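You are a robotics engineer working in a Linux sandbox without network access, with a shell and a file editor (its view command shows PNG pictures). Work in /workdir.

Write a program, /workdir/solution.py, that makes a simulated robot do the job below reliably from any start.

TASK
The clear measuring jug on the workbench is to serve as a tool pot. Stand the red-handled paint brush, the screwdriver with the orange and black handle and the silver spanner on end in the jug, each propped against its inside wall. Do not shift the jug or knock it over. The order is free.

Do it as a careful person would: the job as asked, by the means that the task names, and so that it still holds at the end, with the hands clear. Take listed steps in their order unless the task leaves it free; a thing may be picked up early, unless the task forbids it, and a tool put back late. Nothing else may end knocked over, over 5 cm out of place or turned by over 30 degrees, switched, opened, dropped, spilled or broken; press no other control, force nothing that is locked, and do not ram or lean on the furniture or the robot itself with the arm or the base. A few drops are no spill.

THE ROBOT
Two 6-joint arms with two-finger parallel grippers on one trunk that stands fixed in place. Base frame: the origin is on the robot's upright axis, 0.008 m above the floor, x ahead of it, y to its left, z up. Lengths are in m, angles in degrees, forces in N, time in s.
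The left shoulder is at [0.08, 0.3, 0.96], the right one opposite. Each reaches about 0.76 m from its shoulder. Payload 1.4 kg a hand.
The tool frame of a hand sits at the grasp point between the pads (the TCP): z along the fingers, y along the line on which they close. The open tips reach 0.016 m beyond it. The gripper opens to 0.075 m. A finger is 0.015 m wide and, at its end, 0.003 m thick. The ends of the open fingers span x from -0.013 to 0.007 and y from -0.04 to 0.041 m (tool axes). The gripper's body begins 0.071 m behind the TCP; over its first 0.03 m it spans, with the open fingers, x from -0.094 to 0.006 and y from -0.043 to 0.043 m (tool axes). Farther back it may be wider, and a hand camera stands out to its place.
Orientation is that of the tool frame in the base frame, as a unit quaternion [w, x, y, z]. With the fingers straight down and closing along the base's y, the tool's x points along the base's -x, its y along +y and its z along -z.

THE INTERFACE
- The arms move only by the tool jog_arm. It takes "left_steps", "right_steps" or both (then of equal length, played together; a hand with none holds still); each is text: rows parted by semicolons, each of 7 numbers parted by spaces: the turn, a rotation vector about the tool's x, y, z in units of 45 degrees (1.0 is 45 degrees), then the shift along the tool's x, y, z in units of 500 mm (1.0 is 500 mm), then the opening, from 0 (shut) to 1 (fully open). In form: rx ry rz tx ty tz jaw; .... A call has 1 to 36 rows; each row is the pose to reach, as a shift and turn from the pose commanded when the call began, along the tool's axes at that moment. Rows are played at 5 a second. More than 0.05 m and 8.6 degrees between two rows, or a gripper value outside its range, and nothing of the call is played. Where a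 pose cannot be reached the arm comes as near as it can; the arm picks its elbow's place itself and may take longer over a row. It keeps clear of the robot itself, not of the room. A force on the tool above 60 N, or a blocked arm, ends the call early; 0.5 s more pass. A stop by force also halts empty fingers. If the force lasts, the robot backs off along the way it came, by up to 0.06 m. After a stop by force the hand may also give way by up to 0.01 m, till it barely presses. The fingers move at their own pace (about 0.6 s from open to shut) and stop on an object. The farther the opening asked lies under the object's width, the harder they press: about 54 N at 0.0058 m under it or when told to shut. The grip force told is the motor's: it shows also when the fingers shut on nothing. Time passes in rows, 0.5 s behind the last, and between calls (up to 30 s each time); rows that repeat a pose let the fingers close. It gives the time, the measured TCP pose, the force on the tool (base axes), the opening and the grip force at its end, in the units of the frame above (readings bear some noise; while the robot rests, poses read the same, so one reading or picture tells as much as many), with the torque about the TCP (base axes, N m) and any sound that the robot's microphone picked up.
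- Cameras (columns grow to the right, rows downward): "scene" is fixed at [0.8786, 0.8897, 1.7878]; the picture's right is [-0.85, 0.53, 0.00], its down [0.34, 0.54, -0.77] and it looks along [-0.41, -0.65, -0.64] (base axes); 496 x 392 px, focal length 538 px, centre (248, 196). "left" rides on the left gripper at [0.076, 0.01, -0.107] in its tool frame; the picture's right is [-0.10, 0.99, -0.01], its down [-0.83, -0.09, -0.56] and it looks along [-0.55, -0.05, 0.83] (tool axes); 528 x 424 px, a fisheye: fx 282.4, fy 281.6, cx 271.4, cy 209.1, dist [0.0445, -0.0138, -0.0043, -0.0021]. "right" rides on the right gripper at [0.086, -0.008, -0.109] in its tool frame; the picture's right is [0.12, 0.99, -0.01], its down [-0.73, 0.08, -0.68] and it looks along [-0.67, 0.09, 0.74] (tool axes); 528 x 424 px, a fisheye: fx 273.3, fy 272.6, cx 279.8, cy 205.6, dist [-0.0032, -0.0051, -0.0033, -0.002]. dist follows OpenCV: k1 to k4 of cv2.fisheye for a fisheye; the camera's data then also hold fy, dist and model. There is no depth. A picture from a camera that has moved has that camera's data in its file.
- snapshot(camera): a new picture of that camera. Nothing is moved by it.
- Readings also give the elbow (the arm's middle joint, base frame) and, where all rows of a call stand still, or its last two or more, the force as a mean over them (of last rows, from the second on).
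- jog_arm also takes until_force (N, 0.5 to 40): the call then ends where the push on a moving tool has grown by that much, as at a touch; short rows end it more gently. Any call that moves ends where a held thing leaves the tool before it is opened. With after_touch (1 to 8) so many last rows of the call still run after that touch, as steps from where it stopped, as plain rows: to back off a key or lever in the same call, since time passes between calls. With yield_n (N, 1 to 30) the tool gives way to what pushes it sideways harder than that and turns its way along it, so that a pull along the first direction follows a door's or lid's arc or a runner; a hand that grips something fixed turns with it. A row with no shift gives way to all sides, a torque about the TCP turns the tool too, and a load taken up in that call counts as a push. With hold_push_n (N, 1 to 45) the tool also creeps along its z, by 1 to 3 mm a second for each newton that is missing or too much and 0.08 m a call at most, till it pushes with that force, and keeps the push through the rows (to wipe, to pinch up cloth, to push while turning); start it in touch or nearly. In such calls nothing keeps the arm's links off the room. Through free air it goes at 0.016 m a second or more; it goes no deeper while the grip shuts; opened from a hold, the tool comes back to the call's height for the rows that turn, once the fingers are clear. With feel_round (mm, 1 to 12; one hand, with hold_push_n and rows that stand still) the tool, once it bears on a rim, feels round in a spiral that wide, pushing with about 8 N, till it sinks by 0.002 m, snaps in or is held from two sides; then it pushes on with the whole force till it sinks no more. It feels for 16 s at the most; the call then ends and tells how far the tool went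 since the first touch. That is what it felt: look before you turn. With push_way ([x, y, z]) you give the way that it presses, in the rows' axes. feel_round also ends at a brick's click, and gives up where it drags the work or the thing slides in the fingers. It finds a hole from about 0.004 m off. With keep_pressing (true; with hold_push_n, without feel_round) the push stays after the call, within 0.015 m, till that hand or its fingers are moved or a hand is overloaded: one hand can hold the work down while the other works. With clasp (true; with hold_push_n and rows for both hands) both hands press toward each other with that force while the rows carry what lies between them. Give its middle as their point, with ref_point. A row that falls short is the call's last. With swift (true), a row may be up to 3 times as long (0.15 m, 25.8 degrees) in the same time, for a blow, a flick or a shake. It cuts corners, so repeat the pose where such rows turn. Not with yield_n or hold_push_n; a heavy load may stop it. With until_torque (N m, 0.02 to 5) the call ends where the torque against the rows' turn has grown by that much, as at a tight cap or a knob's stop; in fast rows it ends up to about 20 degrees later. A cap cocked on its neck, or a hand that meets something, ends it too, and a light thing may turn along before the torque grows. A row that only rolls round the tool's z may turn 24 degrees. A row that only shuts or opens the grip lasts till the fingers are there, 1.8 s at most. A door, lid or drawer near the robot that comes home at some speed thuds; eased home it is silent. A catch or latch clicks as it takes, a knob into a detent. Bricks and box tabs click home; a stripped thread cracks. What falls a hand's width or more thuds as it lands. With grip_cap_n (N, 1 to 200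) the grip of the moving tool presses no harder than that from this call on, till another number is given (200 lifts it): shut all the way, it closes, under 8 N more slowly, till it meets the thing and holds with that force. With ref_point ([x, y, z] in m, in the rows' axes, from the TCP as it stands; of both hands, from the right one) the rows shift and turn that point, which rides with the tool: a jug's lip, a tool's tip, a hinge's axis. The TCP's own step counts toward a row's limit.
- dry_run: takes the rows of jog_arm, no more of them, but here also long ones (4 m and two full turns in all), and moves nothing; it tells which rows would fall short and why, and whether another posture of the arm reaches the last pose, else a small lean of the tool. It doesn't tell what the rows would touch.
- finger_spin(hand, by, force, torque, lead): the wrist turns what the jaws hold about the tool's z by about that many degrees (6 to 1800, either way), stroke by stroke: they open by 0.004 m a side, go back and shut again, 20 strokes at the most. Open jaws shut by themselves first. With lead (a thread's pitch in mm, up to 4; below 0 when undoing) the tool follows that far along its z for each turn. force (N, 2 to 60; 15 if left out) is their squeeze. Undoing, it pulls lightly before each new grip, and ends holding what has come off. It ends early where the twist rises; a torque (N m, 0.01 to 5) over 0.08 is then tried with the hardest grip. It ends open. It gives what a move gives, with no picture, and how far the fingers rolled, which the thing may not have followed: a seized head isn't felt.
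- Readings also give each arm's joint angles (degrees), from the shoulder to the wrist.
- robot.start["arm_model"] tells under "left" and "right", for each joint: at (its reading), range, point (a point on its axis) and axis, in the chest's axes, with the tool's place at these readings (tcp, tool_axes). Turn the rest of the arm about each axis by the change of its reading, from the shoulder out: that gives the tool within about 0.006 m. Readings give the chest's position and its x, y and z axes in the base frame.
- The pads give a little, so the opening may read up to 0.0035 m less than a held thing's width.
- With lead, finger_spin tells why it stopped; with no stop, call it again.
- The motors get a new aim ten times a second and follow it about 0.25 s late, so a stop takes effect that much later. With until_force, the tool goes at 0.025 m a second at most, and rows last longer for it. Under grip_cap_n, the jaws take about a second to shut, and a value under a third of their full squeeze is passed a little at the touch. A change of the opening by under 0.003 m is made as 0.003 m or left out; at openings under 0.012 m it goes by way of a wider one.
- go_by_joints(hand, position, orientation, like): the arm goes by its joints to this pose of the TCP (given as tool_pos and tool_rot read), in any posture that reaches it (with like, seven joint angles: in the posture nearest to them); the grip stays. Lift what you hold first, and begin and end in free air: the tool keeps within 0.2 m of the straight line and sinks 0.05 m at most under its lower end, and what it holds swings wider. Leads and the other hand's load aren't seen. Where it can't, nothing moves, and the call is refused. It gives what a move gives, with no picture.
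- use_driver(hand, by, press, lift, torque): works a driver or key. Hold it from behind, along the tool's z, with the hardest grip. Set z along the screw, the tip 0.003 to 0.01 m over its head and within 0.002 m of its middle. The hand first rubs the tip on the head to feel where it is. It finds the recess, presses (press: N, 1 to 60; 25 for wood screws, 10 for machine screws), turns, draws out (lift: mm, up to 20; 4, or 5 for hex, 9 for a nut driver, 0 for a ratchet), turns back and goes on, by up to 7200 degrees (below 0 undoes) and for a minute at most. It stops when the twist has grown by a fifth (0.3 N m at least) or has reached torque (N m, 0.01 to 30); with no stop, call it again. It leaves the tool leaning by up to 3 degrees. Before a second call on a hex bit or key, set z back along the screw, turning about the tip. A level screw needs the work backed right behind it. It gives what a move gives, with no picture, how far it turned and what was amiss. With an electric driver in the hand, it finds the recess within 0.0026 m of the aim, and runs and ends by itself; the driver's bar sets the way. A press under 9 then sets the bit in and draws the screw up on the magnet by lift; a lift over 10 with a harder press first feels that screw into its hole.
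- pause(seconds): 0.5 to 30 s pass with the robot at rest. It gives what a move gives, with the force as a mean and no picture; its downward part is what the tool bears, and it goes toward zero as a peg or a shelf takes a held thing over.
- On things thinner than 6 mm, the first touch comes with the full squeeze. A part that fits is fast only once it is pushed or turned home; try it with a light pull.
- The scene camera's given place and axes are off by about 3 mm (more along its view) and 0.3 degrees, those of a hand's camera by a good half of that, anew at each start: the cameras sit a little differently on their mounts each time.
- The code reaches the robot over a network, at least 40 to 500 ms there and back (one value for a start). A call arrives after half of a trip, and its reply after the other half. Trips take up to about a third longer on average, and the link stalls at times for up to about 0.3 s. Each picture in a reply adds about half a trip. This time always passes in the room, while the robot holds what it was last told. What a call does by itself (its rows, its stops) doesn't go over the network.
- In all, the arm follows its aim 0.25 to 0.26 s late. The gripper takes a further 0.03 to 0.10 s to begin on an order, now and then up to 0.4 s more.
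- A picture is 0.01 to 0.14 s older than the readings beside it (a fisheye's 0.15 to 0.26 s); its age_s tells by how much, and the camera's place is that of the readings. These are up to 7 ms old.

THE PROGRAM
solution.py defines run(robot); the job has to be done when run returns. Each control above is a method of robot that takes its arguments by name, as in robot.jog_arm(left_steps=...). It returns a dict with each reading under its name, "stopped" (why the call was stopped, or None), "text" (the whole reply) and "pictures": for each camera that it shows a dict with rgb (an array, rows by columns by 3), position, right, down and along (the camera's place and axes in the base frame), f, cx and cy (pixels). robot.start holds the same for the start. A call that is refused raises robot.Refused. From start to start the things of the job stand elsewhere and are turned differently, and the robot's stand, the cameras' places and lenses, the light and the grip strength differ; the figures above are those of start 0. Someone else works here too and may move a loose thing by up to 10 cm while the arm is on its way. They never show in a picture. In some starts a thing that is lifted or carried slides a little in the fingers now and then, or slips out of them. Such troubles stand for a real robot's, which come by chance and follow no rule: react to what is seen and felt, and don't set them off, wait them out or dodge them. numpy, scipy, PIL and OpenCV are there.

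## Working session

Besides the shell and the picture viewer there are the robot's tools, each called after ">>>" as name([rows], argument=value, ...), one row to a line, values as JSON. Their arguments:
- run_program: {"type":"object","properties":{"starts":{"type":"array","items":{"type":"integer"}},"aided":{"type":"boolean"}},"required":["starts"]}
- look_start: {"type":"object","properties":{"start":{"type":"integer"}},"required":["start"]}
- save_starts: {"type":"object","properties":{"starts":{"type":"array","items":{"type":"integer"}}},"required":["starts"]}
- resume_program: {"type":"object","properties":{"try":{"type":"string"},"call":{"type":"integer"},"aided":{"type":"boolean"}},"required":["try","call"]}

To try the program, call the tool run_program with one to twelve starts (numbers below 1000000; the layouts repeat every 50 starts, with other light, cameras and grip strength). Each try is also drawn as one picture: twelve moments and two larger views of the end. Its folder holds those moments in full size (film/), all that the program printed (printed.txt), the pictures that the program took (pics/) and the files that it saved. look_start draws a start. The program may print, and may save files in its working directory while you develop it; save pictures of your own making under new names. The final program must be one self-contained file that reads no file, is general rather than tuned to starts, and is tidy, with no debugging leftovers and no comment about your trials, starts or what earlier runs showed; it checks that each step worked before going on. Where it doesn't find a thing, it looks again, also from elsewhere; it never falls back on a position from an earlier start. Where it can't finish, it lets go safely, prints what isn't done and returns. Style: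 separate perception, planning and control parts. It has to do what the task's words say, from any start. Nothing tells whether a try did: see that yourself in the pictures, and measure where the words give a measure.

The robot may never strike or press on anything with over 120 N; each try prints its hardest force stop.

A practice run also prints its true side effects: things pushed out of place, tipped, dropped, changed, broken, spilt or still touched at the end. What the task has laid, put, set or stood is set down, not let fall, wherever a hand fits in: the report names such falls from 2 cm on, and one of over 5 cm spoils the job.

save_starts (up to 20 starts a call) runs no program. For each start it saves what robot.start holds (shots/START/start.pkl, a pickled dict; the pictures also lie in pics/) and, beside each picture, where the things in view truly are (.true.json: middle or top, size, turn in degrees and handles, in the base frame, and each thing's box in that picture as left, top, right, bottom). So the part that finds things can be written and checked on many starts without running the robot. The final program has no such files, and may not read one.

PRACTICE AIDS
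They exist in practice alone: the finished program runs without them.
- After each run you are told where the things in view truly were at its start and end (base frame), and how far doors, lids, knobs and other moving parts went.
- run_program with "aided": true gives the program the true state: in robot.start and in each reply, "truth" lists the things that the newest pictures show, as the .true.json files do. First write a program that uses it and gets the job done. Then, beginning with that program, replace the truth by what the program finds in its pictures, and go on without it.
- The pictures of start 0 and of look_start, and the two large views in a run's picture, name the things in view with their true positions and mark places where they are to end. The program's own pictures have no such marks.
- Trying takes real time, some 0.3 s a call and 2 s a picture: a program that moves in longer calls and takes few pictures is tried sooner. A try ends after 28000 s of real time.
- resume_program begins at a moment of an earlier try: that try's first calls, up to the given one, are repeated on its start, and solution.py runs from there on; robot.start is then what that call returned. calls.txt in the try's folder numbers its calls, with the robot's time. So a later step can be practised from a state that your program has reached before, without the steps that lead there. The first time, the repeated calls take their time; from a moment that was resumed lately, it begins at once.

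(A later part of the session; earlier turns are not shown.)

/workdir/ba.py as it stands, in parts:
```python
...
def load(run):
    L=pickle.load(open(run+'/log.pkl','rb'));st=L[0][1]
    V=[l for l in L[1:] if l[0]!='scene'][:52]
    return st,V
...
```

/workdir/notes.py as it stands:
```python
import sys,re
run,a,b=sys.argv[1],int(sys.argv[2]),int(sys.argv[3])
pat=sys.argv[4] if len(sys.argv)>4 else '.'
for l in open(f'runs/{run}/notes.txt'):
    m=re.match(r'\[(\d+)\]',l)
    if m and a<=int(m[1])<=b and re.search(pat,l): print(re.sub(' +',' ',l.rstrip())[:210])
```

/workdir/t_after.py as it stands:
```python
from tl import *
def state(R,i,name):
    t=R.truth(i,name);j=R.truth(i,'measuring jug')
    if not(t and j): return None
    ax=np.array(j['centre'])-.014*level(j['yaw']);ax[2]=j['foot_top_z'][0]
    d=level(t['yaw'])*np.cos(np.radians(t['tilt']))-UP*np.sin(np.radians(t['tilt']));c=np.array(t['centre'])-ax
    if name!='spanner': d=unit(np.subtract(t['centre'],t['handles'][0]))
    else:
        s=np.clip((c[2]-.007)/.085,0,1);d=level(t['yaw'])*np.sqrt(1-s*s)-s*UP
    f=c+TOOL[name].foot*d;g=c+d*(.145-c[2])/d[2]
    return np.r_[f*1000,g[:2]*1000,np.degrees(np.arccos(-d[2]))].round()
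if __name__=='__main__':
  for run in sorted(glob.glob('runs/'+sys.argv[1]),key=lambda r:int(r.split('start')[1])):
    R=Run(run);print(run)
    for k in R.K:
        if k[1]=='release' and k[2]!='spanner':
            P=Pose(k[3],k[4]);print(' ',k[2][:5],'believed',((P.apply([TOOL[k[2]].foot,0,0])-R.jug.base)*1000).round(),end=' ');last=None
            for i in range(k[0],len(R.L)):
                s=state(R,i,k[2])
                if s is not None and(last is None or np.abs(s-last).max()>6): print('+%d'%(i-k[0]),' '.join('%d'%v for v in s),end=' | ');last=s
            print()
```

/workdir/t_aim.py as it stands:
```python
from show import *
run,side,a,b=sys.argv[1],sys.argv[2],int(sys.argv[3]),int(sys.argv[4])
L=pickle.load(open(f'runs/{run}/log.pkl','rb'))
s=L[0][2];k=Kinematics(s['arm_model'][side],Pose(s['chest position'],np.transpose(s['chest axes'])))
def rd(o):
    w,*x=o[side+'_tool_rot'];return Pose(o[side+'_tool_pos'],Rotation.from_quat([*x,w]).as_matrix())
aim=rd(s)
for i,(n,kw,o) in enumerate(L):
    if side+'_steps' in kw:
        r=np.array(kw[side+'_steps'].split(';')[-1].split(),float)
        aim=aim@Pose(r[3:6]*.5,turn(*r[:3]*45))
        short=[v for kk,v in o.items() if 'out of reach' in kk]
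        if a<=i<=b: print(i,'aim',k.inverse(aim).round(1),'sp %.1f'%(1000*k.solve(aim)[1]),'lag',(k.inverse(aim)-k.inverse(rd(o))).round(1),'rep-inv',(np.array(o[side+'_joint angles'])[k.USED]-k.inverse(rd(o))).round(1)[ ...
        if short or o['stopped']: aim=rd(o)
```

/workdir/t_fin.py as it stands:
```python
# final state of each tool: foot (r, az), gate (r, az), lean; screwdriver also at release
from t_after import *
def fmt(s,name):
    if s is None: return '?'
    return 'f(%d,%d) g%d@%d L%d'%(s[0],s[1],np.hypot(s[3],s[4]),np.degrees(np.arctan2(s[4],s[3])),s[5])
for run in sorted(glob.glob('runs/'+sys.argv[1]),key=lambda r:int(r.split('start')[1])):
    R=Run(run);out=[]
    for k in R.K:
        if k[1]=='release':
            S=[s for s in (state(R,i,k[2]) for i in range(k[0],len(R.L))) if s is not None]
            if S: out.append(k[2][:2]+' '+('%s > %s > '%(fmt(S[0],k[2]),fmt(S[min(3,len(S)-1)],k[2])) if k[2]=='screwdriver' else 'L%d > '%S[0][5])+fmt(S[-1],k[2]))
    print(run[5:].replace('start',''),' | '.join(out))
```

>>> run_program(starts=[19,27,11,12,15,16,17,18], aided=true)

```text
start 19: the program ran to its end; ended at 300 s after 207 calls; force stops 0; side effects: none; picture: runs/014_start19/film.png
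truly, at the start (base frame, m): paint brush middle [0.557, -0.147, 0.864], turned 72.0 degrees; measuring jug middle [0.514, 0.076, 0.928], turned -177.0 degrees; cross screwdriver middle [0.446, -0.224, 0.871], turned 98.0 degrees; spanner middle [0.496, 0.3, 0.859], turned -126.0 degrees; thick screw middle [0.649, 0.318, 0.858], turned -18.0 degrees; thick screw middle [0.707, 0.39, 0.858], turned -40.0 degrees; middle workbench drawer middle [0.693, 0.34, 0.715], slid to 0.0 (shut 0.0, open 0.515); pine block middle [0.736, -0.351, 0.877], turned -122.0 degrees; steel plate middle [0.729, -0.135, 0.859], turned -111.0 degrees; bench battery charger middle [0.769, 0.222, 0.88], turned -80.0 degrees; right started screw middle [0.703, 0.53, 0.912], slid to 0.0 (shut 0.0, open 0.022); sanding block middle [0.735, 0.106, 0.87], turned 2.0 degrees; driver chuck middle [0.759, 0.329, 1.045], turned to 0.0 degrees (shut 0.0, open 360.0); right workbench drawer middle [0.707, -0.123, 0.715], slid to 0.0 (shut 0.0, open 0.515); middle started screw middle [0.7, 0.6, 0.912], slid to 0.0 (shut 0.0, open 0.022); driver trigger middle [0.825, 0.346, 1.001], slid to -0.0 (shut 0.0, open 0.007)
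truly, at the end (base frame, m): paint brush middle [0.526, 0.035, 0.967], turned 78.0 degrees; measuring jug middle [0.512, 0.075, 0.928], turned -176.0 degrees; cross screwdriver middle [0.534, 0.076, 0.947], turned -172.0 degrees; spanner middle [0.497, 0.106, 0.945], turned -37.0 degrees; thick screw middle [0.649, 0.318, 0.858], turned -18.0 degrees; steel plate middle [0.729, -0.135, 0.859], turned -111.0 degrees; bench charger plug middle [0.761, 0.027, 0.862], turned -88.0 degrees; driver chuck middle [0.759, 0.329, 1.045], turned to 0.0 degrees (shut 0.0, open 360.0); sanding block middle [0.735, 0.106, 0.87], turned 2.0 degrees
truly, parts that move: middle workbench drawer slides from 0 (shut) to 515 (open) mm: 0 at the start, 0 to 0 on the way, 0 at the end; right started screw slides from 0 (shut) to 22 (open) mm: 0 at the start, 0 to 0 on the way, 0 at the end; driver chuck turns from 0 (shut) to 360 (open) degrees: 0 at the start, 0 to 0 on the way, 0 at the end; right workbench drawer slides from 0 (shut) to 515 (open) mm: 0 at the start, 0 to 0 on the way, 0 at the end; middle started screw slides from 0 (shut) to 22 (open) mm: 0 at the start, 0 to 0 on the way, 0 at the end; driver trigger slides from 0 (shut) to 7 (open) mm: -0 at the start, -0 to -0 on the way, -0 at the end; driver pack gauge button slides from 0 (shut) to 2 (open) mm: -0 at the start, -0 to -0 on the way, -0 at the end; bench grinder switch turns from -7 (shut) to 7 (open) degrees: -7 at the start, -7 to -7 on the way, -7 at the end
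All three tools stand in the jug

start 27: the program ran to its end; ended at 491 s after 326 calls; force stops 0; side effects: none; picture: runs/014_start27/film.png
truly, at the start (base frame, m): paint brush middle [0.639, -0.272, 0.862], turned 83.0 degrees; measuring jug middle [0.624, 0.001, 0.926], turned 176.0 degrees; cross screwdriver middle [0.551, -0.187, 0.869], turned 57.0 degrees; spanner middle [0.639, 0.23, 0.857], turned -113.0 degrees; thick screw middle [0.747, 0.365, 0.857], turned -26.0 degrees; pine block middle [0.742, -0.384, 0.875], turned -103.0 degrees; thick screw middle [0.747, 0.208, 0.857], turned 25.0 degrees; right workbench drawer middle [0.732, -0.186, 0.713], slid to 0.0 (shut 0.0, open 0.515); steel plate middle [0.775, -0.156, 0.857], turned -106.0 degrees; middle workbench drawer middle [0.781, 0.275, 0.713], slid to 0.0 (shut 0.0, open 0.515); thick screw middle [0.829, 0.281, 0.857], turned -50.0 degrees
truly, at the end (base frame, m): paint brush middle [0.617, -0.03, 0.962], turned 45.0 degrees; measuring jug middle [0.624, 0.0, 0.926], turned 176.0 degrees; cross screwdriver middle [0.665, -0.012, 0.957], turned 140.0 degrees; spanner middle [0.615, 0.03, 0.942], turned -38.0 degrees; steel plate middle [0.775, -0.156, 0.857], turned -106.0 degrees; bench charger plug middle [0.783, -0.015, 0.86], turned -102.0 degrees; thick screw middle [0.747, 0.208, 0.857], turned 25.0 degrees; pine block middle [0.742, -0.384, 0.875], turned -103.0 degrees; sanding block middle [0.792, 0.038, 0.868], turned -6.0 degrees; bench battery charger middle [0.841, 0.148, 0.878], turned -88.0 degrees; sponge middle [0.913, -0.125, 0.87]; wire brush middle [0.863, -0.334, 0.874], turned -92.0 degrees
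truly, parts that move: right workbench drawer slides from 0 (shut) to 515 (open) mm: 0 at the start, 0 to 0 on the way, 0 at the end; middle workbench drawer slides from 0 (shut) to 515 (open) mm: 0 at the start, 0 to 0 on the way, 0 at the end; driver chuck turns from 0 (shut) to 360 (open) degrees: 0 at the start, 0 to 0 on the way, 0 at the end; right started screw slides from 0 (shut) to 22 (open) mm: 0 at the start, 0 to 0 on the way, 0 at the end; driver trigger slides from 0 (shut) to 7 (open) mm: -0 at the start, -0 to -0 on the way, -0 at the end; middle started screw slides from 0 (shut) to 22 (open) mm: 0 at the start, 0 to 0 on the way, 0 at the end; driver pack gauge button slides from 0 (shut) to 2 (open) mm: -0 at the start, -0 to -0 on the way, -0 at the end; bench grinder switch turns from -7 (shut) to 7 (open) degrees: -7 at the start, -7 to -7 on the way, -7 at the end
spanner: the left arm was stopped (stopped in row 9 (left hand): the held thing left the tool; the commanded pose is now the measured one)
All three tools stand in the jug

start 11: the program ran to its end; ended at 515 s after 313 calls; force stops 0; side effects: none; picture: runs/014_start11/film.png
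truly, at the start (base frame, m): paint brush middle [0.473, -0.296, 0.876], turned -89.0 degrees; measuring jug middle [0.5, 0.024, 0.94], turned -25.0 degrees; cross screwdriver middle [0.406, -0.236, 0.883], turned 87.0 degrees; spanner middle [0.502, 0.22, 0.871], turned -92.0 degrees; thick screw middle [0.628, 0.26, 0.871], turned -54.0 degrees; thick screw middle [0.63, 0.3, 0.871], turned -66.0 degrees; pine block middle [0.608, -0.424, 0.89], turned -100.0 degrees; steel plate middle [0.658, -0.253, 0.872], turned -111.0 degrees; thick screw middle [0.641, 0.186, 0.871], turned 72.0 degrees; right workbench drawer middle [0.636, -0.226, 0.728], slid to 0.0 (shut 0.0, open 0.515); middle workbench drawer middle [0.676, 0.236, 0.728], slid to 0.0 (shut 0.0, open 0.515); driver chuck middle [0.693, 0.245, 1.058], turned to 0.0 degrees (shut 0.0, open 360.0)
truly, at the end (base frame, m): paint brush middle [0.46, 0.0, 0.978], turned 53.0 degrees; measuring jug middle [0.499, 0.024, 0.94], turned -25.0 degrees; cross screwdriver middle [0.514, 0.026, 0.972], turned -173.0 degrees; spanner middle [0.454, 0.05, 0.954], turned 2.0 degrees; steel plate middle [0.658, -0.253, 0.872], turned -111.0 degrees; sanding block middle [0.692, -0.001, 0.883], turned -5.0 degrees; thick screw middle [0.641, 0.186, 0.871], turned 72.0 degrees; bench charger plug middle [0.725, -0.063, 0.875], turned -86.0 degrees; thick screw middle [0.628, 0.26, 0.871], turned -54.0 degrees; pine block middle [0.608, -0.424, 0.89], turned -100.0 degrees; thick screw middle [0.63, 0.3, 0.871], turned -66.0 degrees; driver chuck middle [0.731, 0.239, 1.058], turned to -0.0 degrees (shut 0.0, open 360.0)
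truly, parts that move: right workbench drawer slides from 0 (shut) to 515 (open) mm: 0 at the start, 0 to 0 on the way, 0 at the end; middle workbench drawer slides from 0 (shut) to 515 (open) mm: 0 at the start, 0 to 0 on the way, 0 at the end; driver chuck turns from 0 (shut) to 360 (open) degrees: 0 at the start, 0 to 0 on the way, -0 at the end; driver trigger slides from 0 (shut) to 7 (open) mm: -0 at the start, -0 to -0 on the way, -0 at the end; middle started screw slides from 0 (shut) to 22 (open) mm: 0 at the start, 0 to 0 on the way, 0 at the end; left started screw slides from 0 (shut) to 22 (open) mm: 0 at the start, 0 to 0 on the way, 0 at the end; right started screw slides from 0 (shut) to 22 (open) mm: 0 at the start, 0 to 0 on the way, 0 at the end; driver pack gauge button slides from 0 (shut) to 2 (open) mm: -0 at the start, -0 to -0 on the way, -0 at the end
spanner: the left arm was stopped (out of reach)
spanner: it was not found
spanner: it was not found
spanner: it was not found
Not standing in the jug: spanner

start 12: the program ran to its end; ended at 447 s after 302 calls; force stops 0; side effects: none; picture: runs/014_start12/film.png
truly, at the start (base frame, m): paint brush middle [0.49, -0.21, 0.86], turned 120.0 degrees; measuring jug middle [0.474, 0.022, 0.924], turned -70.0 degrees; cross screwdriver middle [0.336, -0.23, 0.867], turned -102.0 degrees; spanner middle [0.472, 0.277, 0.855], turned -116.0 degrees; thick screw middle [0.597, 0.37, 0.854], turned -63.0 degrees; pine block middle [0.585, -0.424, 0.873], turned -66.0 degrees; thick screw middle [0.632, 0.243, 0.854], turned -31.0 degrees; steel plate middle [0.618, -0.184, 0.855], turned -149.0 degrees; thick screw middle [0.707, 0.284, 0.854], turned 19.0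 degrees; right started screw middle [0.69, 0.457, 0.908], slid to 0.0 (shut 0.0, open 0.022); bench battery charger middle [0.716, 0.143, 0.876], turned -88.0 degrees; sanding block middle [0.65, 0.037, 0.866], turned 4.0 degrees; wire brush middle [0.753, -0.335, 0.871], turned -83.0 degrees; middle started screw middle [0.697, 0.527, 0.908], slid to 0.0 (shut 0.0, open 0.022); driver chuck middle [0.748, 0.251, 1.041], turned to 0.0 degrees (shut 0.0, open 360.0); bench charger plug middle [0.724, -0.067, 0.858], turned -85.0 degrees
truly, at the end (base frame, m): paint brush middle [0.463, -0.007, 0.964], turned 78.0 degrees; measuring jug middle [0.473, 0.022, 0.924], turned -69.0 degrees; cross screwdriver middle [0.472, 0.03, 0.945], turned -175.0 degrees; spanner middle [0.511, 0.307, 0.855], turned 89.0 degrees; steel plate middle [0.618, -0.184, 0.855], turned -149.0 degrees; sanding block middle [0.65, 0.037, 0.866], turned 4.0 degrees; thick screw middle [0.632, 0.243, 0.854], turned -31.0 degrees; bench charger plug middle [0.724, -0.067, 0.858], turned -85.0 degrees; pine block middle [0.585, -0.424, 0.873], turned -66.0 degrees
truly, parts that move: right started screw slides from 0 (shut) to 22 (open) mm: 0 at the start, 0 to 0 on the way, 0 at the end; middle started screw slides from 0 (shut) to 22 (open) mm: 0 at the start, 0 to 0 on the way, 0 at the end; driver chuck turns from 0 (shut) to 360 (open) degrees: 0 at the start, 0 to 0 on the way, 0 at the end; driver trigger slides from 0 (shut) to 7 (open) mm: -0 at the start, -0 to -0 on the way, -0 at the end; left started screw slides from 0 (shut) to 22 (open) mm: 0 at the start, 0 to 0 on the way, 0 at the end; driver pack gauge button slides from 0 (shut) to 2 (open) mm: -0 at the start, -0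 to -0 on the way, -0 at the end; bench grinder switch turns from -7 (shut) to 7 (open) degrees: -7 at the start, -7 to -7 on the way, -7 at the end; bench grinder wheels turns from 0 (shut) to 180 (open) degrees: 0 at the start, 0 to 0 on the way, 0 at the end
spanner: the jug is not in its place
spanner: the left arm was stopped (stopped in row 10 (left hand): the held thing left the tool; the commanded pose is now the measured one)
spanner: the jug is not in its place
spanner: the left arm was stopped (stopped in row 5 (left hand): the held thing left the tool; the commanded pose is now the measured one)
Not standing in the jug: spanner

start 15: the program ran to its end; ended at 429 s after 270 calls; force stops 0; side effects: none; picture: runs/014_start15/film.png
truly, at the start (base frame, m): paint brush middle [0.507, -0.25, 0.863], turned -96.0 degrees; measuring jug middle [0.45, 0.094, 0.927], turned -173.0 degrees; cross screwdriver middle [0.379, -0.256, 0.87], turned -112.0 degrees; spanner middle [0.52, 0.25, 0.858], turned 160.0 degrees; thick screw middle [0.614, 0.346, 0.857], turned -62.0 degrees; thick screw middle [0.679, 0.279, 0.857], turned 6.0 degrees; thick screw middle [0.677, 0.359, 0.857], turned -92.0 degrees; pine block middle [0.607, -0.4, 0.876], turned -101.0 degrees; right started screw middle [0.693, 0.475, 0.911], slid to 0.0 (shut 0.0, open 0.022); bench battery charger middle [0.717, 0.161, 0.879], turned -88.0 degrees; steel plate middle [0.621, -0.154, 0.858], turned -69.0 degrees; sanding block middle [0.667, 0.05, 0.869], turned -6.0 degrees; middle started screw middle [0.7, 0.544, 0.911], slid to 0.0 (shut 0.0, open 0.022); driver chuck middle [0.759, 0.313, 1.044], turned to 0.0 degrees (shut 0.0, open 360.0);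 wire brush middle [0.736, -0.322, 0.874], turned -113.0 degrees; bench charger plug middle [0.682, -0.032, 0.861], turned -96.0 degrees
truly, at the end (base frame, m): paint brush middle [0.446, 0.062, 0.964], turned 62.0 degrees; measuring jug middle [0.45, 0.094, 0.927], turned -172.0 degrees; cross screwdriver middle [0.494, 0.103, 0.956], turned -177.0 degrees; spanner middle [0.454, 0.136, 0.944], turned -71.0 degrees; steel plate middle [0.621, -0.154, 0.858], turned -69.0 degrees; bench charger plug middle [0.682, -0.032, 0.861], turned -96.0 degrees; sanding block middle [0.667, 0.05, 0.869], turned -6.0 degrees; thick screw middle [0.614, 0.346, 0.857], turned -62.0 degrees
truly, parts that move: right started screw slides from 0 (shut) to 22 (open) mm: 0 at the start, 0 to 0 on the way, 0 at the end; middle started screw slides from 0 (shut) to 22 (open) mm: 0 at the start, 0 to 0 on the way, 0 at the end; driver chuck turns from 0 (shut) to 360 (open) degrees: 0 at the start, 0 to 0 on the way, 0 at the end; driver trigger slides from 0 (shut) to 7 (open) mm: -0 at the start, -0 to -0 on the way, -0 at the end; left started screw slides from 0 (shut) to 22 (open) mm: 0 at the start, 0 to 0 on the way, 0 at the end; driver pack gauge button slides from 0 (shut) to 2 (open) mm: -0 at the start, -0 to -0 on the way, -0 at the end; right workbench drawer slides from 0 (shut) to 515 (open) mm: -0 at the start, -0 to -0 on the way, -0 at the end; bench grinder switch turns from -7 (shut) to 7 (open) degrees: -7 at the start, -7 to -7 on the way, -7 at the end
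spanner: the left arm was stopped (out of reach)
All three tools stand in the jug

start 16: the program ran to its end; ended at 392 s after 287 calls; force stops 0; side effects: none; picture: runs/014_start16/film.png
truly, at the start (base frame, m): paint brush middle [0.569, -0.286, 0.871], turned 61.0 degrees; measuring jug middle [0.474, 0.038, 0.935], turned 116.0 degrees; cross screwdriver middle [0.456, -0.175, 0.878], turned -110.0 degrees; spanner middle [0.48, 0.235, 0.866], turned -20.0 degrees; thick screw middle [0.618, 0.359, 0.866], turned -15.0 degrees; thick screw middle [0.646, 0.368, 0.866], turned -43.0 degrees; pine block middle [0.745, -0.316, 0.885], turned -81.0 degrees; steel plate middle [0.709, -0.129, 0.867], turned -85.0 degrees; middle workbench drawer middle [0.629, 0.335, 0.723], slid to 0.0 (shut 0.0, open 0.515); right workbench drawer middle [0.673, -0.126, 0.723], slid to 0.0 (shut 0.0, open 0.515); right started screw middle [0.627, 0.526, 0.919], slid to 0.0 (shut 0.0, open 0.022); bench battery charger middle [0.713, 0.223, 0.888], turned -77.0 degrees; sanding block middle [0.687, 0.105, 0.878], turned 5.0 degrees; middle started screw middle [0.62, 0.596, 0.919], slid to 0.0 (shut 0.0, open 0.022); driver chuck middle [0.707, 0.333, 1.053], turned to 0.0 degrees (shut 0.0, open 360.0); wire brush middle [0.839, -0.239, 0.883], turned -86.0 degrees
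truly, at the end (base frame, m): paint brush middle [0.459, 0.007, 0.971], turned 59.0 degrees; measuring jug middle [0.471, 0.051, 0.935], turned 123.0 degrees; cross screwdriver middle [0.502, 0.044, 0.966], turned 175.0 degrees; spanner middle [0.472, 0.081, 0.952], turned -72.0 degrees; steel plate middle [0.709, -0.129, 0.867], turned -85.0 degrees; thick screw middle [0.573, 0.36, 0.866], turned 90.0 degrees; sanding block middle [0.687, 0.105, 0.878], turned 5.0 degrees; bench charger plug middle [0.734, 0.02, 0.87], turned -77.0 degrees; thick screw middle [0.618, 0.359, 0.866], turned -15.0 degrees
truly, parts that move: middle workbench drawer slides from 0 (shut) to 515 (open) mm: 0 at the start, 0 to 0 on the way, 0 at the end; right workbench drawer slides from 0 (shut) to 515 (open) mm: 0 at the start, 0 to 0 on the way, 0 at the end; right started screw slides from 0 (shut) to 22 (open) mm: 0 at the start, 0 to 0 on the way, 0 at the end; middle started screw slides from 0 (shut) to 22 (open) mm: 0 at the start, 0 to 0 on the way, 0 at the end; driver chuck turns from 0 (shut) to 360 (open) degrees: 0 at the start, 0 to 0 on the way, 0 at the end; driver trigger slides from 0 (shut) to 7 (open) mm: -0 at the start, -0 to -0 on the way, -0 at the end; left started screw slides from 0 (shut) to 22 (open) mm: 0 at the start, 0 to 0 on the way, 0 at the end; driver pack gauge button slides from 0 (shut) to 2 (open) mm: -0 at the start, -0 to -0 on the way, -0 at the end
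All three tools stand in the jug

start 17: the program ran to its end; ended at 398 s after 281 calls; force stops 0; side effects: none; picture: runs/014_start17/film.png
truly, at the start (base frame, m): paint brush middle [0.541, -0.224, 0.859], turned 95.0 degrees; measuring jug middle [0.464, 0.011, 0.923], turned -101.0 degrees; cross screwdriver middle [0.456, -0.217, 0.866], turned -69.0 degrees; spanner middle [0.51, 0.188, 0.855], turned -48.0 degrees; thick screw middle [0.597, 0.281, 0.854], turned 55.0 degrees; thick screw middle [0.673, 0.286, 0.854], turned 19.0 degrees; pine block middle [0.667, -0.353, 0.873], turned -70.0 degrees; right started screw middle [0.634, 0.486, 0.908], slid to 0.0 (shut 0.0, open 0.022); steel plate middle [0.69, -0.152, 0.855], turned -88.0 degrees; bench battery charger middle [0.704, 0.179, 0.876], turned -80.0 degrees; middle started screw middle [0.631, 0.556, 0.908], slid to 0.0 (shut 0.0, open 0.022); sanding block middle [0.671, 0.062, 0.866], turned 2.0 degrees; driver chuck middle [0.721, 0.357, 1.041], turned to 0.0 degrees (shut 0.0, open 360.0); wire brush middle [0.797, -0.289, 0.871], turned -91.0 degrees; bench charger plug middle [0.67, -0.003, 0.858], turned -101.0 degrees; left started screw middle [0.628, 0.626, 0.908], slid to 0.0 (shut 0.0, open 0.022)
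truly, at the end (base frame, m): paint brush middle [0.458, -0.002, 0.955], turned 66.0 degrees; measuring jug middle [0.464, 0.011, 0.923], turned -101.0 degrees; cross screwdriver middle [0.475, 0.035, 0.946], turned 156.0 degrees; spanner middle [0.423, 0.033, 0.941], turned -24.0 degrees; steel plate middle [0.69, -0.152, 0.855], turned -88.0 degrees; bench charger plug middle [0.67, -0.003, 0.858], turned -101.0 degrees; thick screw middle [0.597, 0.281, 0.854], turned 55.0 degrees; pine block middle [0.667, -0.353, 0.873], turned -70.0 degrees; sanding block middle [0.671, 0.062, 0.866], turned 2.0 degrees
truly, parts that move: right started screw slides from 0 (shut) to 22 (open) mm: 0 at the start, 0 to 0 on the way, 0 at the end; middle started screw slides from 0 (shut) to 22 (open) mm: 0 at the start, 0 to 0 on the way, 0 at the end; driver chuck turns from 0 (shut) to 360 (open) degrees: 0 at the start, 0 to 0 on the way, 0 at the end; left started screw slides from 0 (shut) to 22 (open) mm: 0 at the start, 0 to 0 on the way, 0 at the end; driver trigger slides from 0 (shut) to 7 (open) mm: -0 at the start, -0 to -0 on the way, -0 at the end; driver pack gauge button slides from 0 (shut) to 2 (open) mm: -0 at the start, -0 to -0 on the way, -0 at the end; bench grinder switch turns from -7 (shut) to 7 (open) degrees: -7 at the start, -7 to -7 on the way, -7 at the end; right workbench drawer slides from 0 (shut) to 515 (open) mm: 0 at the start, 0 to 0 on the way, 0 at the end
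screwdriver: the right arm was stopped (stopped in row 10 (right hand): the held thing left the tool; the commanded pose is now the measured one)
spanner: the left arm was stopped (stopped in row 7 (left hand): the held thing left the tool; the commanded pose is now the measured one)
All three tools stand in the jug

start 18: the program ran to its end; ended at 450 s after 238 calls; force stops 0; side effects: none; picture: runs/014_start18/film.png
truly, at the start (base frame, m): paint brush middle [0.529, -0.141, 0.862], turned 73.0 degrees; measuring jug middle [0.519, 0.047, 0.926], turned 0.0 degrees; cross screwdriver middle [0.402, -0.272, 0.869], turned -81.0 degrees; spanner middle [0.507, 0.202, 0.857], turned -42.0 degrees; thick screw middle [0.604, 0.279, 0.857], turned 74.0 degrees; thick screw middle [0.616, 0.391, 0.857], turned -100.0 degrees; thick screw middle [0.664, 0.302, 0.857], turned -27.0 degrees; middle workbench drawer middle [0.654, 0.297, 0.714], slid to 0.0 (shut 0.0, open 0.515); right started screw middle [0.67, 0.487, 0.91], slid to 0.0 (shut 0.0, open 0.022); pine block middle [0.641, -0.404, 0.876], turned -88.0 degrees; bench battery charger middle [0.727, 0.178, 0.879], turned -82.0 degrees; driver chuck middle [0.722, 0.28, 1.044], turned to 0.0 degrees (shut 0.0, open 360.0); middle started screw middle [0.67, 0.557, 0.91], slid to 0.0 (shut 0.0, open 0.022); sanding block middle [0.69, 0.062, 0.869], turned 0.0 degrees; steel plate middle [0.666, -0.187, 0.858], turned -146.0 degrees; driver trigger middle [0.785, 0.305, 1.0], slid to -0.0 (shut 0.0, open 0.007)
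truly, at the end (base frame, m): paint brush middle [0.487, 0.019, 0.96], turned 62.0 degrees; measuring jug middle [0.518, 0.048, 0.926], turned 0.0 degrees; cross screwdriver middle [0.512, 0.05, 0.947], turned 164.0 degrees; spanner middle [0.484, 0.063, 0.933], turned 33.0 degrees; steel plate middle [0.666, -0.187, 0.858], turned -146.0 degrees; thick screw middle [0.604, 0.279, 0.857], turned 74.0 degrees; bench charger plug middle [0.681, 0.001, 0.861], turned -101.0 degrees; sanding block middle [0.69, 0.062, 0.869], turned 0.0 degrees; driver chuck middle [0.722, 0.28, 1.044], turned to 0.0 degrees (shut 0.0, open 360.0); thick screw middle [0.664, 0.302, 0.857], turned -27.0 degrees; pine block middle [0.641, -0.404, 0.876], turned -88.0 degrees; thick screw middle [0.616, 0.391, 0.857], turned -100.0 degrees; bench battery charger middle [0.727, 0.178, 0.879], turned -82.0 degrees
truly, parts that move: middle workbench drawer slides from 0 (shut) to 515 (open) mm: 0 at the start, 0 to 0 on the way, 0 at the end; right started screw slides from 0 (shut) to 22 (open) mm: 0 at the start, 0 to 0 on the way, 0 at the end; driver chuck turns from 0 (shut) to 360 (open) degrees: 0 at the start, 0 to 0 on the way, 0 at the end; middle started screw slides from 0 (shut) to 22 (open) mm: 0 at the start, 0 to 0 on the way, 0 at the end; driver trigger slides from 0 (shut) to 7 (open) mm: -0 at the start, -0 to -0 on the way, -0 at the end; right workbench drawer slides from 0 (shut) to 515 (open) mm: 0 at the start, 0 to 0 on the way, 0 at the end; left started screw slides from 0 (shut) to 22 (open) mm: 0 at the start, 0 to 0 on the way, 0 at the end; driver pack gauge button slides from 0 (shut) to 2 (open) mm: -0 at the start, -0 to -0 on the way, -0 at the end
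All three tools stand in the jug
```

```bash
cd /workdir && python tl.py '014_*' 'SETBACK|at its end|short by' | cut -c1-170; python t_fin.py '014_*'; grep -h "short by" runs/014_*/notes.txt | sed 's/.* w / /'
```

```text
== runs/014_start11
95 release screwdriver foot over floor -7, centre err [4. 5. 2.]
148 release paint brush foot over floor -5, centre err [ 5. -1.  4.]
222 release spanner foot over floor -4, centre err [ 7. -1.  2.]
224 left 11 [0.4714 0.1523 1.0411] lag [-0.9 14.5 1.1] F [3.5, 0.3, -1.0] w 0.038 row 9 (row 9: joint 5 at its end (1 is at the shoulder); short by 0.006 
225 SETBACK spanner the left arm was stopped (out of reach)
257 SETBACK spanner it was not found
285 SETBACK spanner it was not found
313 SETBACK spanner it was not found
== runs/014_start12
101 release screwdriver foot over floor -7, centre err [1. 7. 3.]
150 release paint brush foot over floor -3, centre err [1. 2. 4.]
187 SETBACK spanner the jug is not in its place
222 SETBACK spanner the left arm was stopped (stopped in row 10 (left hand): the held thing left the tool; the commanded pose is now the measured one)
259 SETBACK spanner the jug is not in its place
300 SETBACK spanner the left arm was stopped (stopped in row 5 (left hand): the held thing left the tool; the commanded pose is now the measured one)
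== runs/014_start15
92 release screwdriver foot over floor -6, centre err [ 6. -2.  2.]
152 release paint brush foot over floor -4, centre err [ 1. -3.  2.]
235 release spanner foot over floor -3, centre err [ 3. -7.  5.]
237 left 11 [0.4315 0.2283 1.0436] lag [1.6 5.7 2.4] F [-1.0, -0.2, -0.8] w 0.0377 row 10 (row 10: joint 4, 5 at its end (1 is at the shoulder); short by 
238 SETBACK spanner the left arm was stopped (out of reach)
== runs/014_start16
62 JUG [-2. 13.  0.] tilt 0
148 release screwdriver foot over floor -5, centre err [8. 3. 1.]
199 release paint brush foot over floor -4, centre err [3. 2. 6.]
282 release spanner foot over floor -4, centre err [ 3. -1.  3.]
== runs/014_start17
67 SETBACK screwdriver the right arm was stopped (stopped in row 10 (right hand): the held thing left the tool; the commanded pose is now the measured on
115 release screwdriver foot over floor -6, centre err [7. 1. 1.]
165 release paint brush foot over floor -4, centre err [4. 2. 3.]
223 SETBACK spanner the left arm was stopped (stopped in row 7 (left hand): the held thing left the tool; the commanded pose is now the measured one)
276 release spanner foot over floor -4, centre err [ 7.  1. -2.]
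== runs/014_start18
95 release screwdriver foot over floor -7, centre err [4. 5. 2.]
157 release paint brush foot over floor -5, centre err [4. 1. 2.]
233 release spanner foot over floor -4, centre err [4. 2. 0.]
== runs/014_start19
102 release screwdriver foot over floor -6, centre err [4. 3. 2.]
103 JUG [-2. -1.  0.] tilt 0
155 release paint brush foot over floor -4, centre err [2. 1. 3.]
202 release spanner foot over floor -3, centre err [5. 3. 1.]
== runs/014_start27
125 release screwdriver foot over floor -6, centre err [6. 3. 1.]
204 release paint brush foot over floor 11, centre err [2. 3. 3.]
245 SETBACK spanner the left arm was stopped (stopped in row 9 (left hand): the held thing left the tool; the commanded pose is now the measured one)
321 release spanner foot over floor 3, centre err [5. 3. 2.]
014_11 sc f(-1,-8) g34@-1 L15 > f(-1,-8) g38@-1 L16 > f(0,-9) g39@-2 L16 | pa L13 > f(-9,-6) g49@-130 L16 | sp L15 > f(-1,21) g59@161 L22
014_12 sc f(-3,-10) g35@-3 L16 > f(-50,-10) g36@-3 L32 > f(-51,-11) g37@-3 L33 | pa L10 > f(-2,-20) g49@-96 L12
014_15 sc f(-5,1) g33@10 L15 > f(-8,4) g47@8 L22 > f(-10,5) g48@9 L23 | pa L14 > f(-3,-5) g49@-117 L17 | sp L12 > f(-4,23) g53@105 L12
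014_16 sc f(-12,4) g31@7 L17 > f(-12,4) g40@5 L21 > f(-15,8) g40@4 L22 | pa L12 > f(-1,-2) g50@-121 L19 | sp L15 > f(0,20) g57@101 L15
014_17 sc f(-12,4) g31@1 L18 > f(-21,7) g40@2 L24 > f(-44,34) g39@-5 L34 | pa L11 > f(12,16) g47@-111 L26 | sp L12 > f(-27,1) g56@166 L12
014_18 sc f(0,-7) g35@-3 L14 > f(0,-7) g38@-1 L16 > f(-39,15) g36@-7 L29 | pa L14 > f(2,7) g49@-119 L22 | sp L12 > f(18,40) g55@-171 L32
014_19 sc f(-7,0) g34@8 L17 > f(-52,-9) g47@7 L37 > f(-52,-9) g47@7 L37 | pa L10 > f(7,-15) g49@-92 L14 | sp L12 > f(-14,19) g53@136 L12
014_27 sc f(4,3) g32@-27 L13 > f(5,6) g41@-29 L16 > f(5,7) g40@-27 L16 | pa L17 > f(5,-3) g48@-128 L19 | sp L0 > f(-5,17) g53@131 L15
 0.038  row 9 (row 9: joint 5 at its end (1 is at the shoulder); short by 0.006 m and 0.0 degrees)
 0.0377  row 10 (row 10: joint 4, 5 at its end (1 is at the shoulder); short by 0.005 m and 0.0 degrees)
```

```bash
cd /workdir && python t_aim.py 014_start11 left 215 226;python t_aim.py 014_start15 left 234 238; python notes.py 014_start11 195 260 'stand'; python notes.py 014_start15 200 240 'stand '; python notes.py 014_start12 150 302 'jug|SETB|plan'; python notes.py 014_start16 48 66 '^(?!.* (left|right) 1 )'
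```

```text
215 aim [  4.4  22.2 115.6 -55.4   9.5   7.1] sp 190.9 lag [-0.2  0.2  0.2 -1.7 -0.   0.8] rep-inv [-0.2  0.1  0. ] 
216 aim [  4.4  22.3 115.7 -56.8   9.7   8.1] sp 190.9 lag [-0.2  0.3  0.1 -2.   0.1  1. ] rep-inv [-0.1  0.2  0. ] 
217 aim [  4.4  23.  116.1 -57.9   9.7   8.1] sp 192.4 lag [-0.3  0.4  0.5 -2.5  0.   1. ] rep-inv [ 0.   0.1 -0. ] 
218 aim [  4.4  23.4 116.3 -58.6   9.7   8.1] sp 193.3 lag [-0.2  0.5  0.6 -3.   0.1  1.4] rep-inv [-0.1  0.2 -0.5] 
219 aim [  4.4  23.8 116.6 -59.2   9.7   8.1] sp 194.2 lag [-0.2  0.4  0.5 -2.6  0.1  1.1] rep-inv [-0.  0.  0.] 
220 aim [  4.4  24.2 116.8 -59.8   9.7   8.1] sp 195.0 lag [-0.2  0.5  0.7 -2.   0.1  0.9] rep-inv [-0.1  0.1  0.2] 
221 aim [  4.4  24.6 117.1 -60.5   9.7   8.1] sp 195.8 lag [-0.2  0.7  0.7 -1.3  0.   0.7] rep-inv [-0.1  0.   0.3] 
222 aim [  4.4  24.2 116.8 -59.8   9.7   8.1] sp 195.0 lag [-0.2  0.4  0.5 -1.1  0.1  1. ] rep-inv [-0.   0.1 -0.1] 
223 aim [  4.4  24.2 116.8 -59.8   9.7   8.1] sp 195.0 lag [-0.2  0.4  0.6 -0.8  0.2  0.4] rep-inv [ 0.   0.1 -0.4] 
224 aim [  -5.4   33.7  109.9 -114.4    0.6   60. ] sp 171.3 lag [ -2.1  10.7  -7.1 -43.4  -2.   40.2] rep-inv [ 0.5 -0.1 -2.4]  shoulder); short by 0.006 m and 0.0 degrees)
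226 aim [14.1 35.5 41.1 75.8 89.7 -0.4] sp 14.6 lag [ 0.2  0.7 -0.5  0.4  0.5 -0. ] rep-inv [-0. -0.  0.] 
234 aim [ -4.5   9.4 123.3 -19.9   7.7 -24. ] sp 218.4 lag [-0.1  0.8  1.2 -2.6 -0.5  1.3] rep-inv [-0.1 -0.   0.3] 
235 aim [ -4.5   9.1 123.  -19.2   7.7 -24. ] sp 217.0 lag [-0.2  0.6  0.8 -2.2 -0.7  1.4] rep-inv [ 0.   0.1 -0.2] 
236 aim [ -4.5   9.1 123.  -19.2   7.7 -24. ] sp 217.0 lag [-0.2  0.4  0.8 -2.1 -0.4  1.4] rep-inv [0.1 0.  0.1] 
237 aim [ -15.8   26.4   84.7  101.7    3.1 -124.5] sp 95.7 lag [ -0.9   4.7  -5.1  15.4  -0.2 -15. ] rep-inv [-0.1  0.1 -0.1]  shoulder); short by 0.005 m and 0.0 degrees)
[198] stand spanner [-0.003 0.022 -0.003 0.026 0.01 0.012 99.204 98.917] [0. 0. 0. 0. 0.18 0. 0. ] [0. 0.01 0.12 0. 0. 0.03 0. 0. ]
[257] standing spanner [ 0.005 0.028 -0.048 0.02 206.117 -0.001] [0.2 0.19 0.21 0.12 0.1 ]
[206] stand spanner [ -0.004 0.021 0.001 0.025 0.029 0.009 102.858 103.771] [0. 0. 0. 0. 0.1 0. 0. ] [0. 0.01 0.1 0. 0. 0.02 0. 0. ]
[210] stand spanner [ -0.006 0.021 -0.002 0.024 -0.002 -0.045 102.416 102.866] [0. 0. 0. 0. 0.2 0. 0. ] [0. 0.02 0.11 0. 0. 0.02 0. 0. ]
[156] jug [(array([0.482, 0.055]), 0.54), (array([0.518, 0.109]), 0.38), (array([ 0.339, -0.098]), 0.12), (array([ 0.42 , -0.034]), 0.12), (array([0.467, 0.035]), 0.5)]
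[156] jug moved [14.8 20.7 0. ] 0.54
[160] jug [(array([0.466, 0.035]), 0.46), (array([0.389, 0.174]), 0.01), (array([0.56, 0.17]), 0.02), (array([0.445, 0.086]), 0.01), (array([0.466, 0.035]), 0.46)]
[162] plan left Take 0.01
[179] jug [(array([0.482, 0.055]), 0.55), (array([0.522, 0.114]), 0.32), (array([ 0.421, -0.033]), 0.13), (array([ 0.354, -0.058]), 0.09), (array([0.467, 0.035]), 0.49)]
[179] jug moved [15.6 19.6 0. ] 0.55
[183] jug [(array([0.466, 0.035]), 0.45), (array([0.434, 0.079]), 0.03), (array([ 0.383, -0.074]), -0.01), (array([ 0.441, -0.103]), 0.04), (array([0.466, 0.035]), 0.45)]
[187] jug [(array([0.483, 0.054]), 0.46), (array([0.524, 0.113]), 0.3), (array([0.464, 0.031]), 0.33), (array([0.565, 0.17 ]), 0.13), (array([0.471, 0.039]), 0.37)]
[187] jug moved [17.1 19.6 0. ] 0.46
[187] SETBACK spanner the jug is not in its place
[200] jug [(array([0.483, 0.054]), 0.44), (array([0.522, 0.112]), 0.27), (array([ 0.421, -0.032]), 0.13), (array([ 0.363, -0.03 ]), 0.04), (array([0.468, 0.037]), 0.4)]
[200] jug moved [17.1 19.4 0. ] 0.44
[204] jug [(array([0.466, 0.036]), 0.38), (array([0.554, 0.157]), 0.07), (array([0.412, 0.032]), -0.01), (array([0.567, 0.101]), 0.01), (array([0.466, 0.036]), 0.38)]
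[206] plan left Take 0.0
[222] SETBACK spanner the left arm was stopped (stopped in row 10 (left hand): the held thing left the tool; the commanded pose is now the measured one)
[227] jug [(array([0.482, 0.055]), 0.5), (array([0.521, 0.112]), 0.3), (array([ 0.42 , -0.032]), 0.14), (array([ 0.337, -0.098]), 0.07), (array([0.467, 0.036]), 0.47)]
[227] jug moved [16.3 18.8 0. ] 0.5
[231] jug [(array([0.466, 0.035]), 0.45), (array([0.563, 0.169]), 0.01), (array([ 0.421, -0.032]), 0.03), (array([0.55 , 0.135]), 0.05), (array([0.466, 0.035]), 0.45)]
[233] plan left Take 0.0
[251] jug [(array([0.482, 0.054]), 0.45), (array([0.55 , 0.113]), 0.13), (array([ 0.421, -0.032]), 0.13), (array([ 0.337, -0.099]), 0.1), (array([0.467, 0.036]), 0.38)]
[251] jug moved [16.9 19.1 0. ] 0.45
[255] jug [(array([0.466, 0.036]), 0.37), (array([0.563, 0.169]), 0.09), (array([0.407, 0.031]), 0.01), (array([ 0.448, -0.022]), 0.01), (array([0.466, 0.036]), 0.37)]
[259] jug [(array([0.482, 0.055]), 0.45), (array([0.527, 0.115]), 0.27), (array([ 0.356, -0.058]), 0.09), (array([ 0.421, -0.032]), 0.09), (array([0.467, 0.033]), 0.37)]
[259] jug moved [16.7 18.9 0. ] 0.45
[259] SETBACK spanner the jug is not in its place
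[273] jug [(array([0.483, 0.054]), 0.41), (array([0.526, 0.115]), 0.28), (array([0.562, 0.169]), 0.14), (array([ 0.421, -0.032]), 0.13), (array([0.467, 0.036]), 0.38)]
[273] jug moved [16.9 18.5 0. ] 0.41
[277] jug [(array([0.465, 0.036]), 0.38), (array([0.555, 0.158]), 0.07), (array([0.42 , 0.031]), 0.0), (array([0.565, 0.099]), 0.01), (array([0.465, 0.036]), 0.38)]
[279] plan left Take 0.0
[300] SETBACK spanner the left arm was stopped (stopped in row 5 (left hand): the held thing left the tool; the commanded pose is now the measured one)
[48] calibrate 5847 1622 1456
[48] jug [(array([0.479, 0.025]), 0.65), (array([ 0.613, -0.243]), 0.03), (array([0.693, 0.216]), 0.04), (array([ 0.334, -0.347]), -0.01)]
[48] find screwdriver [ 0.4549 -0.1732 0.8769] -111.5 [0.73 0.06 0.27 0.07]
[48] find paint brush [ 0.5656 -0.2896 0.8699] 61.8 [0.93 0.16 0.12 0.11]
[48] find spanner [0.4763 0.2338 0.8659] -19.8 [ 0.72 0.53 -0.04 -0.05 -0.02 -0.01 0.03 0.03]
[48] handle 116.0 0.6060848035310444 0.4613416490847605
[48] route [0. 0. 0. 0. 0. 0. 0. 0. 0. 0. 0. 0.] (array([0.0871]), array([0.0076]))
[49] left 18 [0.308 0.1144 1.0914] lag [-1.2 0.1 0.4] F [1.8, -2.0, 3.9] w 0.0024
[50] jug [(array([0.477, 0.028]), 0.74), (array([ 0.562, -0.019]), 0.18), (array([0.593, 0.032]), 0.02), (array([0.424, 0.106]), 0.08), (array([0.477, 0.028]), 0.74)]
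[50] jug moved [-2.3 2.8 0. ] 0.74
[50] plan right Take 2.94
[50] plan left Take 3.72
[50] plan right Shift 0.01
[50] route [0. 0. 0. 0. 0. 0. 0. 0. 0. 0. 0. 0.] (array([0.0318]), array([0.0065]))
[51] right 11 [ 0.4705 -0.1318 0.9417] lag [ 2.1 3.3 -2.6] F [-9.7, -3.5, -3.0] w 0.0607
[52] sight screwdriver -0.03 [-5.6 -4.8] 1.0
[52] route [0. 0. 0. 0. 0. 0. 0. 0. 0. 0. 0. 0.] (array([0.0282]), array([0.0298]))
[53] right 9 [ 0.4419 -0.1664 1.0532] lag [-1.6 -2.4 6.4] F [2.9, 1.7, 0.7] w 0.0026
[54] route [0. 0. 0. 0. 0. 0. 0. 0. 0. 0. 0. 0.] (array([0.0629]), array([0.]))
[55] right 4 [ 0.3581 -0.1913 1.0635] lag [-2.7 -0.7 1.1] F [4.0, 1.5, 2.1] w 0.0026
[56] find screwdriver [ 0.5127 -0.1107 0.8769] -114.3 [ 0.73 0.3 0.08 0.09 -0.02]
[57] jug [(array([0.476, 0.027]), 0.73), (array([ 0.493, -0.059]), 0.08), (array([0.416, 0.115]), 0.07), (array([ 0.56 , -0.089]), 0.06), (array([0.475, 0.027]), 0.73)]
[57] jug moved [-3.6 2.2 0. ] 0.73
[57] plan right Take 4.79
[57] plan left Take 3.18
[57] plan right Shift 0.59
[57] plan left Shift 3.29
[57] plan right Rake 1.87
[57] plan left Rake 5.7
[57] route [-4. -1. -1. 1. -1. -0. 6. 3. -0. -3. -2. 1.] (array([0.0259]), array([0.0097]))
[58] right 10 [ 0.5107 -0.0829 0.9459] lag [ 2.2 3.1 -3.7] F [-6.5, -1.4, -2.8] w 0.0607
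[59] sight screwdriver 0.71 [-4.4 -0.6] 1.7
[60] right 4 [ 0.5176 -0.0759 0.9294] lag [ 0.1 3.1 -4.2] F [-4.1, -2.1, -0.1] w 0.0607
[61] sight screwdriver 0.74 [ 1.8 -0.1] 0.5
[62] right 6 [ 0.5305 -0.0684 0.899 ] lag [ 0.9 1.5 -4.7] F [-10.0, -1.6, -1.4] w 0.0607
[63] right 2 [ 0.5321 -0.0669 0.8942] lag [ 0. 1.3 -5.7] F [-5.6, -2.1, -0.6] w 0.0607
[64] right 2 [ 0.5322 -0.0659 0.8925] lag [-0.7 0.4 -5.8] F [0.3, 0.9, 1.0] w 0.0607
```

```bash
cd /workdir && for a in "27 240 246" "12 217 223" "12 294 301" "17 62 68" "17 215 224"; do set -- $a; python notes.py 014_start$1 $2 $3 '^(?!.*(route|jug|SETB))' | cut -c1-135; echo; done; python - <<'E'
import pickle
for s,i,n in ((27,244,'spanner'),(12,221,'spanner'),(12,299,'spanner'),(17,66,'cross screwdriver'),(17,222,'spanner')):
    L=pickle.load(open(f'runs/014_start{s}/log.pkl','rb'))
    print(s,[([ (t['centre'],t['yaw'],t['tilt']) for t in L[j][2].get('truth',[]) if t['name']==n]) for j in (i-1,i)])
E
```

```text
[240] left 1 [0.5613 0.2635 0.8673] lag [ -2.5 -0.9 -12.3] F [7.0, -1.7, 5.5] w 0.0429
[241] left 1 [0.5611 0.2632 0.8675] lag [-2.3 -0.6 -9.5] F [1.8, -0.3, 4.2] w 0.0429
[241] touch [6. 3.1 0.5 0.5 0. ] off [ 0.7 0.5 -0.3]
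[242] sight spanner 0.64 [-0.6 0.4] 0.2
[243] left 3 [0.5592 0.264 0.8675] lag [-0.4 -1.4 -9.4] F [2.3, -1.2, 4.5] w 0.0125
[244] left 10 [0.5487 0.2652 0.9202] lag [-2.6 -0.2 7.4] F [-0.9, -1.0, 0.0] w 0.0 stopped in row 9 (left hand): the held thing left th
[246] left 16 [0.5241 0.2486 1.0375] lag [0.2 3.3 5.3] F [7.6, -1.1, 3.2] w 0.004

[217] left 1 [0.5109 0.2263 0.8669] lag [ -1.7 -0.6 -10.8] F [7.4, -1.1, 6.1] w 0.046
[218] left 1 [0.5106 0.2265 0.8673] lag [-1.4 -0.8 -8.2] F [5.5, -2.1, 3.2] w 0.0462
[218] touch [ 6. 4.5 2.5 -1.2 -2.2 -2.1] off [0.1 0.7 1.8]
[219] sight spanner 0.65 [ 1.2 -0.7] 0.1
[220] left 3 [0.5092 0.2267 0.8671] lag [-0. -1. -7.9] F [3.6, -1.4, 3.0] w 0.018
[221] left 10 [0.5085 0.2258 0.922 ] lag [0.8 1. 5.2] F [-0.1, 0.1, -0.6] w 0.0 stopped in row 10 (left hand): the held thing left the 
[223] left 14 [0.4936 0.2872 1.0389] lag [-0.2 0.7 8.5] F [0.1, -0.6, -1.1] w 0.004

[294] left 1 [0.5098 0.2326 0.8673] lag [ 0.3 0.8 -5.3] F [6.7, -3.3, 5.0] w 0.0482
[295] left 1 [0.5098 0.2321 0.8671] lag [ 0.3 1.3 -8.2] F [6.5, -3.2, 4.8] w 0.0482
[296] left 1 [0.5096 0.2319 0.8674] lag [ 0.5 1.5 -5.5] F [2.8, -1.6, 3.2] w 0.0482
[296] touch [ 7.8 4.4 2.7 -0.8 -1.2 -1.4 -1.7 -1.9] off [-0.7 -0.4 1.4]
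[297] sight spanner 0.64 [ 0.1 -1.2] 0.2
[298] left 3 [0.5096 0.232 0.8673] lag [ 0.5 1.4 -5.4] F [1.2, -0.6, 1.9] w 0.018
[299] left 10 [0.5095 0.2314 0.8916] lag [ 0.3 0.8 35.9] F [0.7, 0.4, -0.2] w 0.0 stopped in row 5 (left hand): the held thing left the
[301] left 9 [0.5085 0.2311 0.9421] lag [0.8 0.4 9.8] F [0.0, -0.1, -1.3] w 0.0

[62] right 1 [ 0.4393 -0.1692 0.8655] lag [ -1.4 -0.1 -13.1] F [3.7, 0.2, 7.4] w 0.0605
[63] right 1 [ 0.4392 -0.1686 0.8657] lag [ -1.3 -0.7 -10.3] F [0.2, 0.5, 5.0] w 0.0605
[63] touch [ 3.9 2.7 0.8 -0.7 -0.8 -0.9] off [0.3 0.5 0.7]
[64] sight screwdriver 0.6 [0.9 0.8] 0.1
[65] right 3 [ 0.4351 -0.1702 0.8652] lag [ 2.8 1. -9.8] F [2.5, -0.2, 6.4] w 0.0323
[66] right 10 [ 0.4335 -0.171 0.916 ] lag [1.6 0.7 9.3] F [0.5, 0.3, -2.4] w 0.0 stopped in row 10 (right hand): the held thing left th
[68] right 13 [ 0.4551 -0.2071 1.0572] lag [-2.5 -0.8 5. ] F [9.5, 1.2, 5.0] w 0.0041

[215] left 1 [0.5338 0.223 0.8704] lag [ 0.4 0.4 -3.5] F [1.3, -0.5, 1.0] w 0.0479
[216] left 1 [0.5331 0.2232 0.8671] lag [ 1.1 0.2 -3.2] F [0.1, -0.2, 2.0] w 0.0479
[217] left 1 [0.5331 0.2232 0.8668] lag [ 1.1 0.2 -5.9] F [-0.4, 0.7, 3.3] w 0.0479
[218] left 1 [0.5329 0.2228 0.8667] lag [ 1.2 0.6 -8.8] F [2.5, 0.5, 4.1] w 0.0479
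[219] left 1 [0.5327 0.2226 0.8667] lag [ 1.4 0.8 -5.8] F [-2.0, -0.4, 2.2] w 0.0479
[219] touch [ 6.2 2.9 -0.4 -0.7 -0.8] off [0.3 1.4 0.9]
[220] sight spanner 0.66 [ 0.9 -0.1] 0.0
[221] left 3 [0.5324 0.2222 0.8666] lag [ 1.7 1.2 -5.8] F [-1.7, 0.0, 1.4] w 0.018
[222] left 10 [0.5304 0.2222 0.8949] lag [ 1.4 0.1 31.5] F [0.8, 0.6, 0.1] w 0.0 stopped in row 7 (left hand): the held thing left the 
[224] left 9 [0.5295 0.2227 0.9466] lag [ 0.8 -0.4 8.1] F [6.2, 0.6, -0.3] w 0.0

27 [[([0.56, 0.265, 0.857], -114.0, 1)], [([0.553, 0.264, 0.857], -113.0, 1)]]
12 [[([0.508, 0.303, 0.855], 91.0, 1)], [([0.515, 0.292, 0.855], 88.0, 1)]]
12 [[([0.51, 0.307, 0.855], 90.0, 1)], [([0.511, 0.307, 0.855], 89.0, 1)]]
17 [[([0.455, -0.218, 0.866], -67.0, 3)], [([0.444, -0.215, 0.866], -61.0, 63)]]
17 [[([0.548, 0.15, 0.855], -78.0, 1)], [([0.545, 0.151, 0.855], -78.0, 1)]]
```

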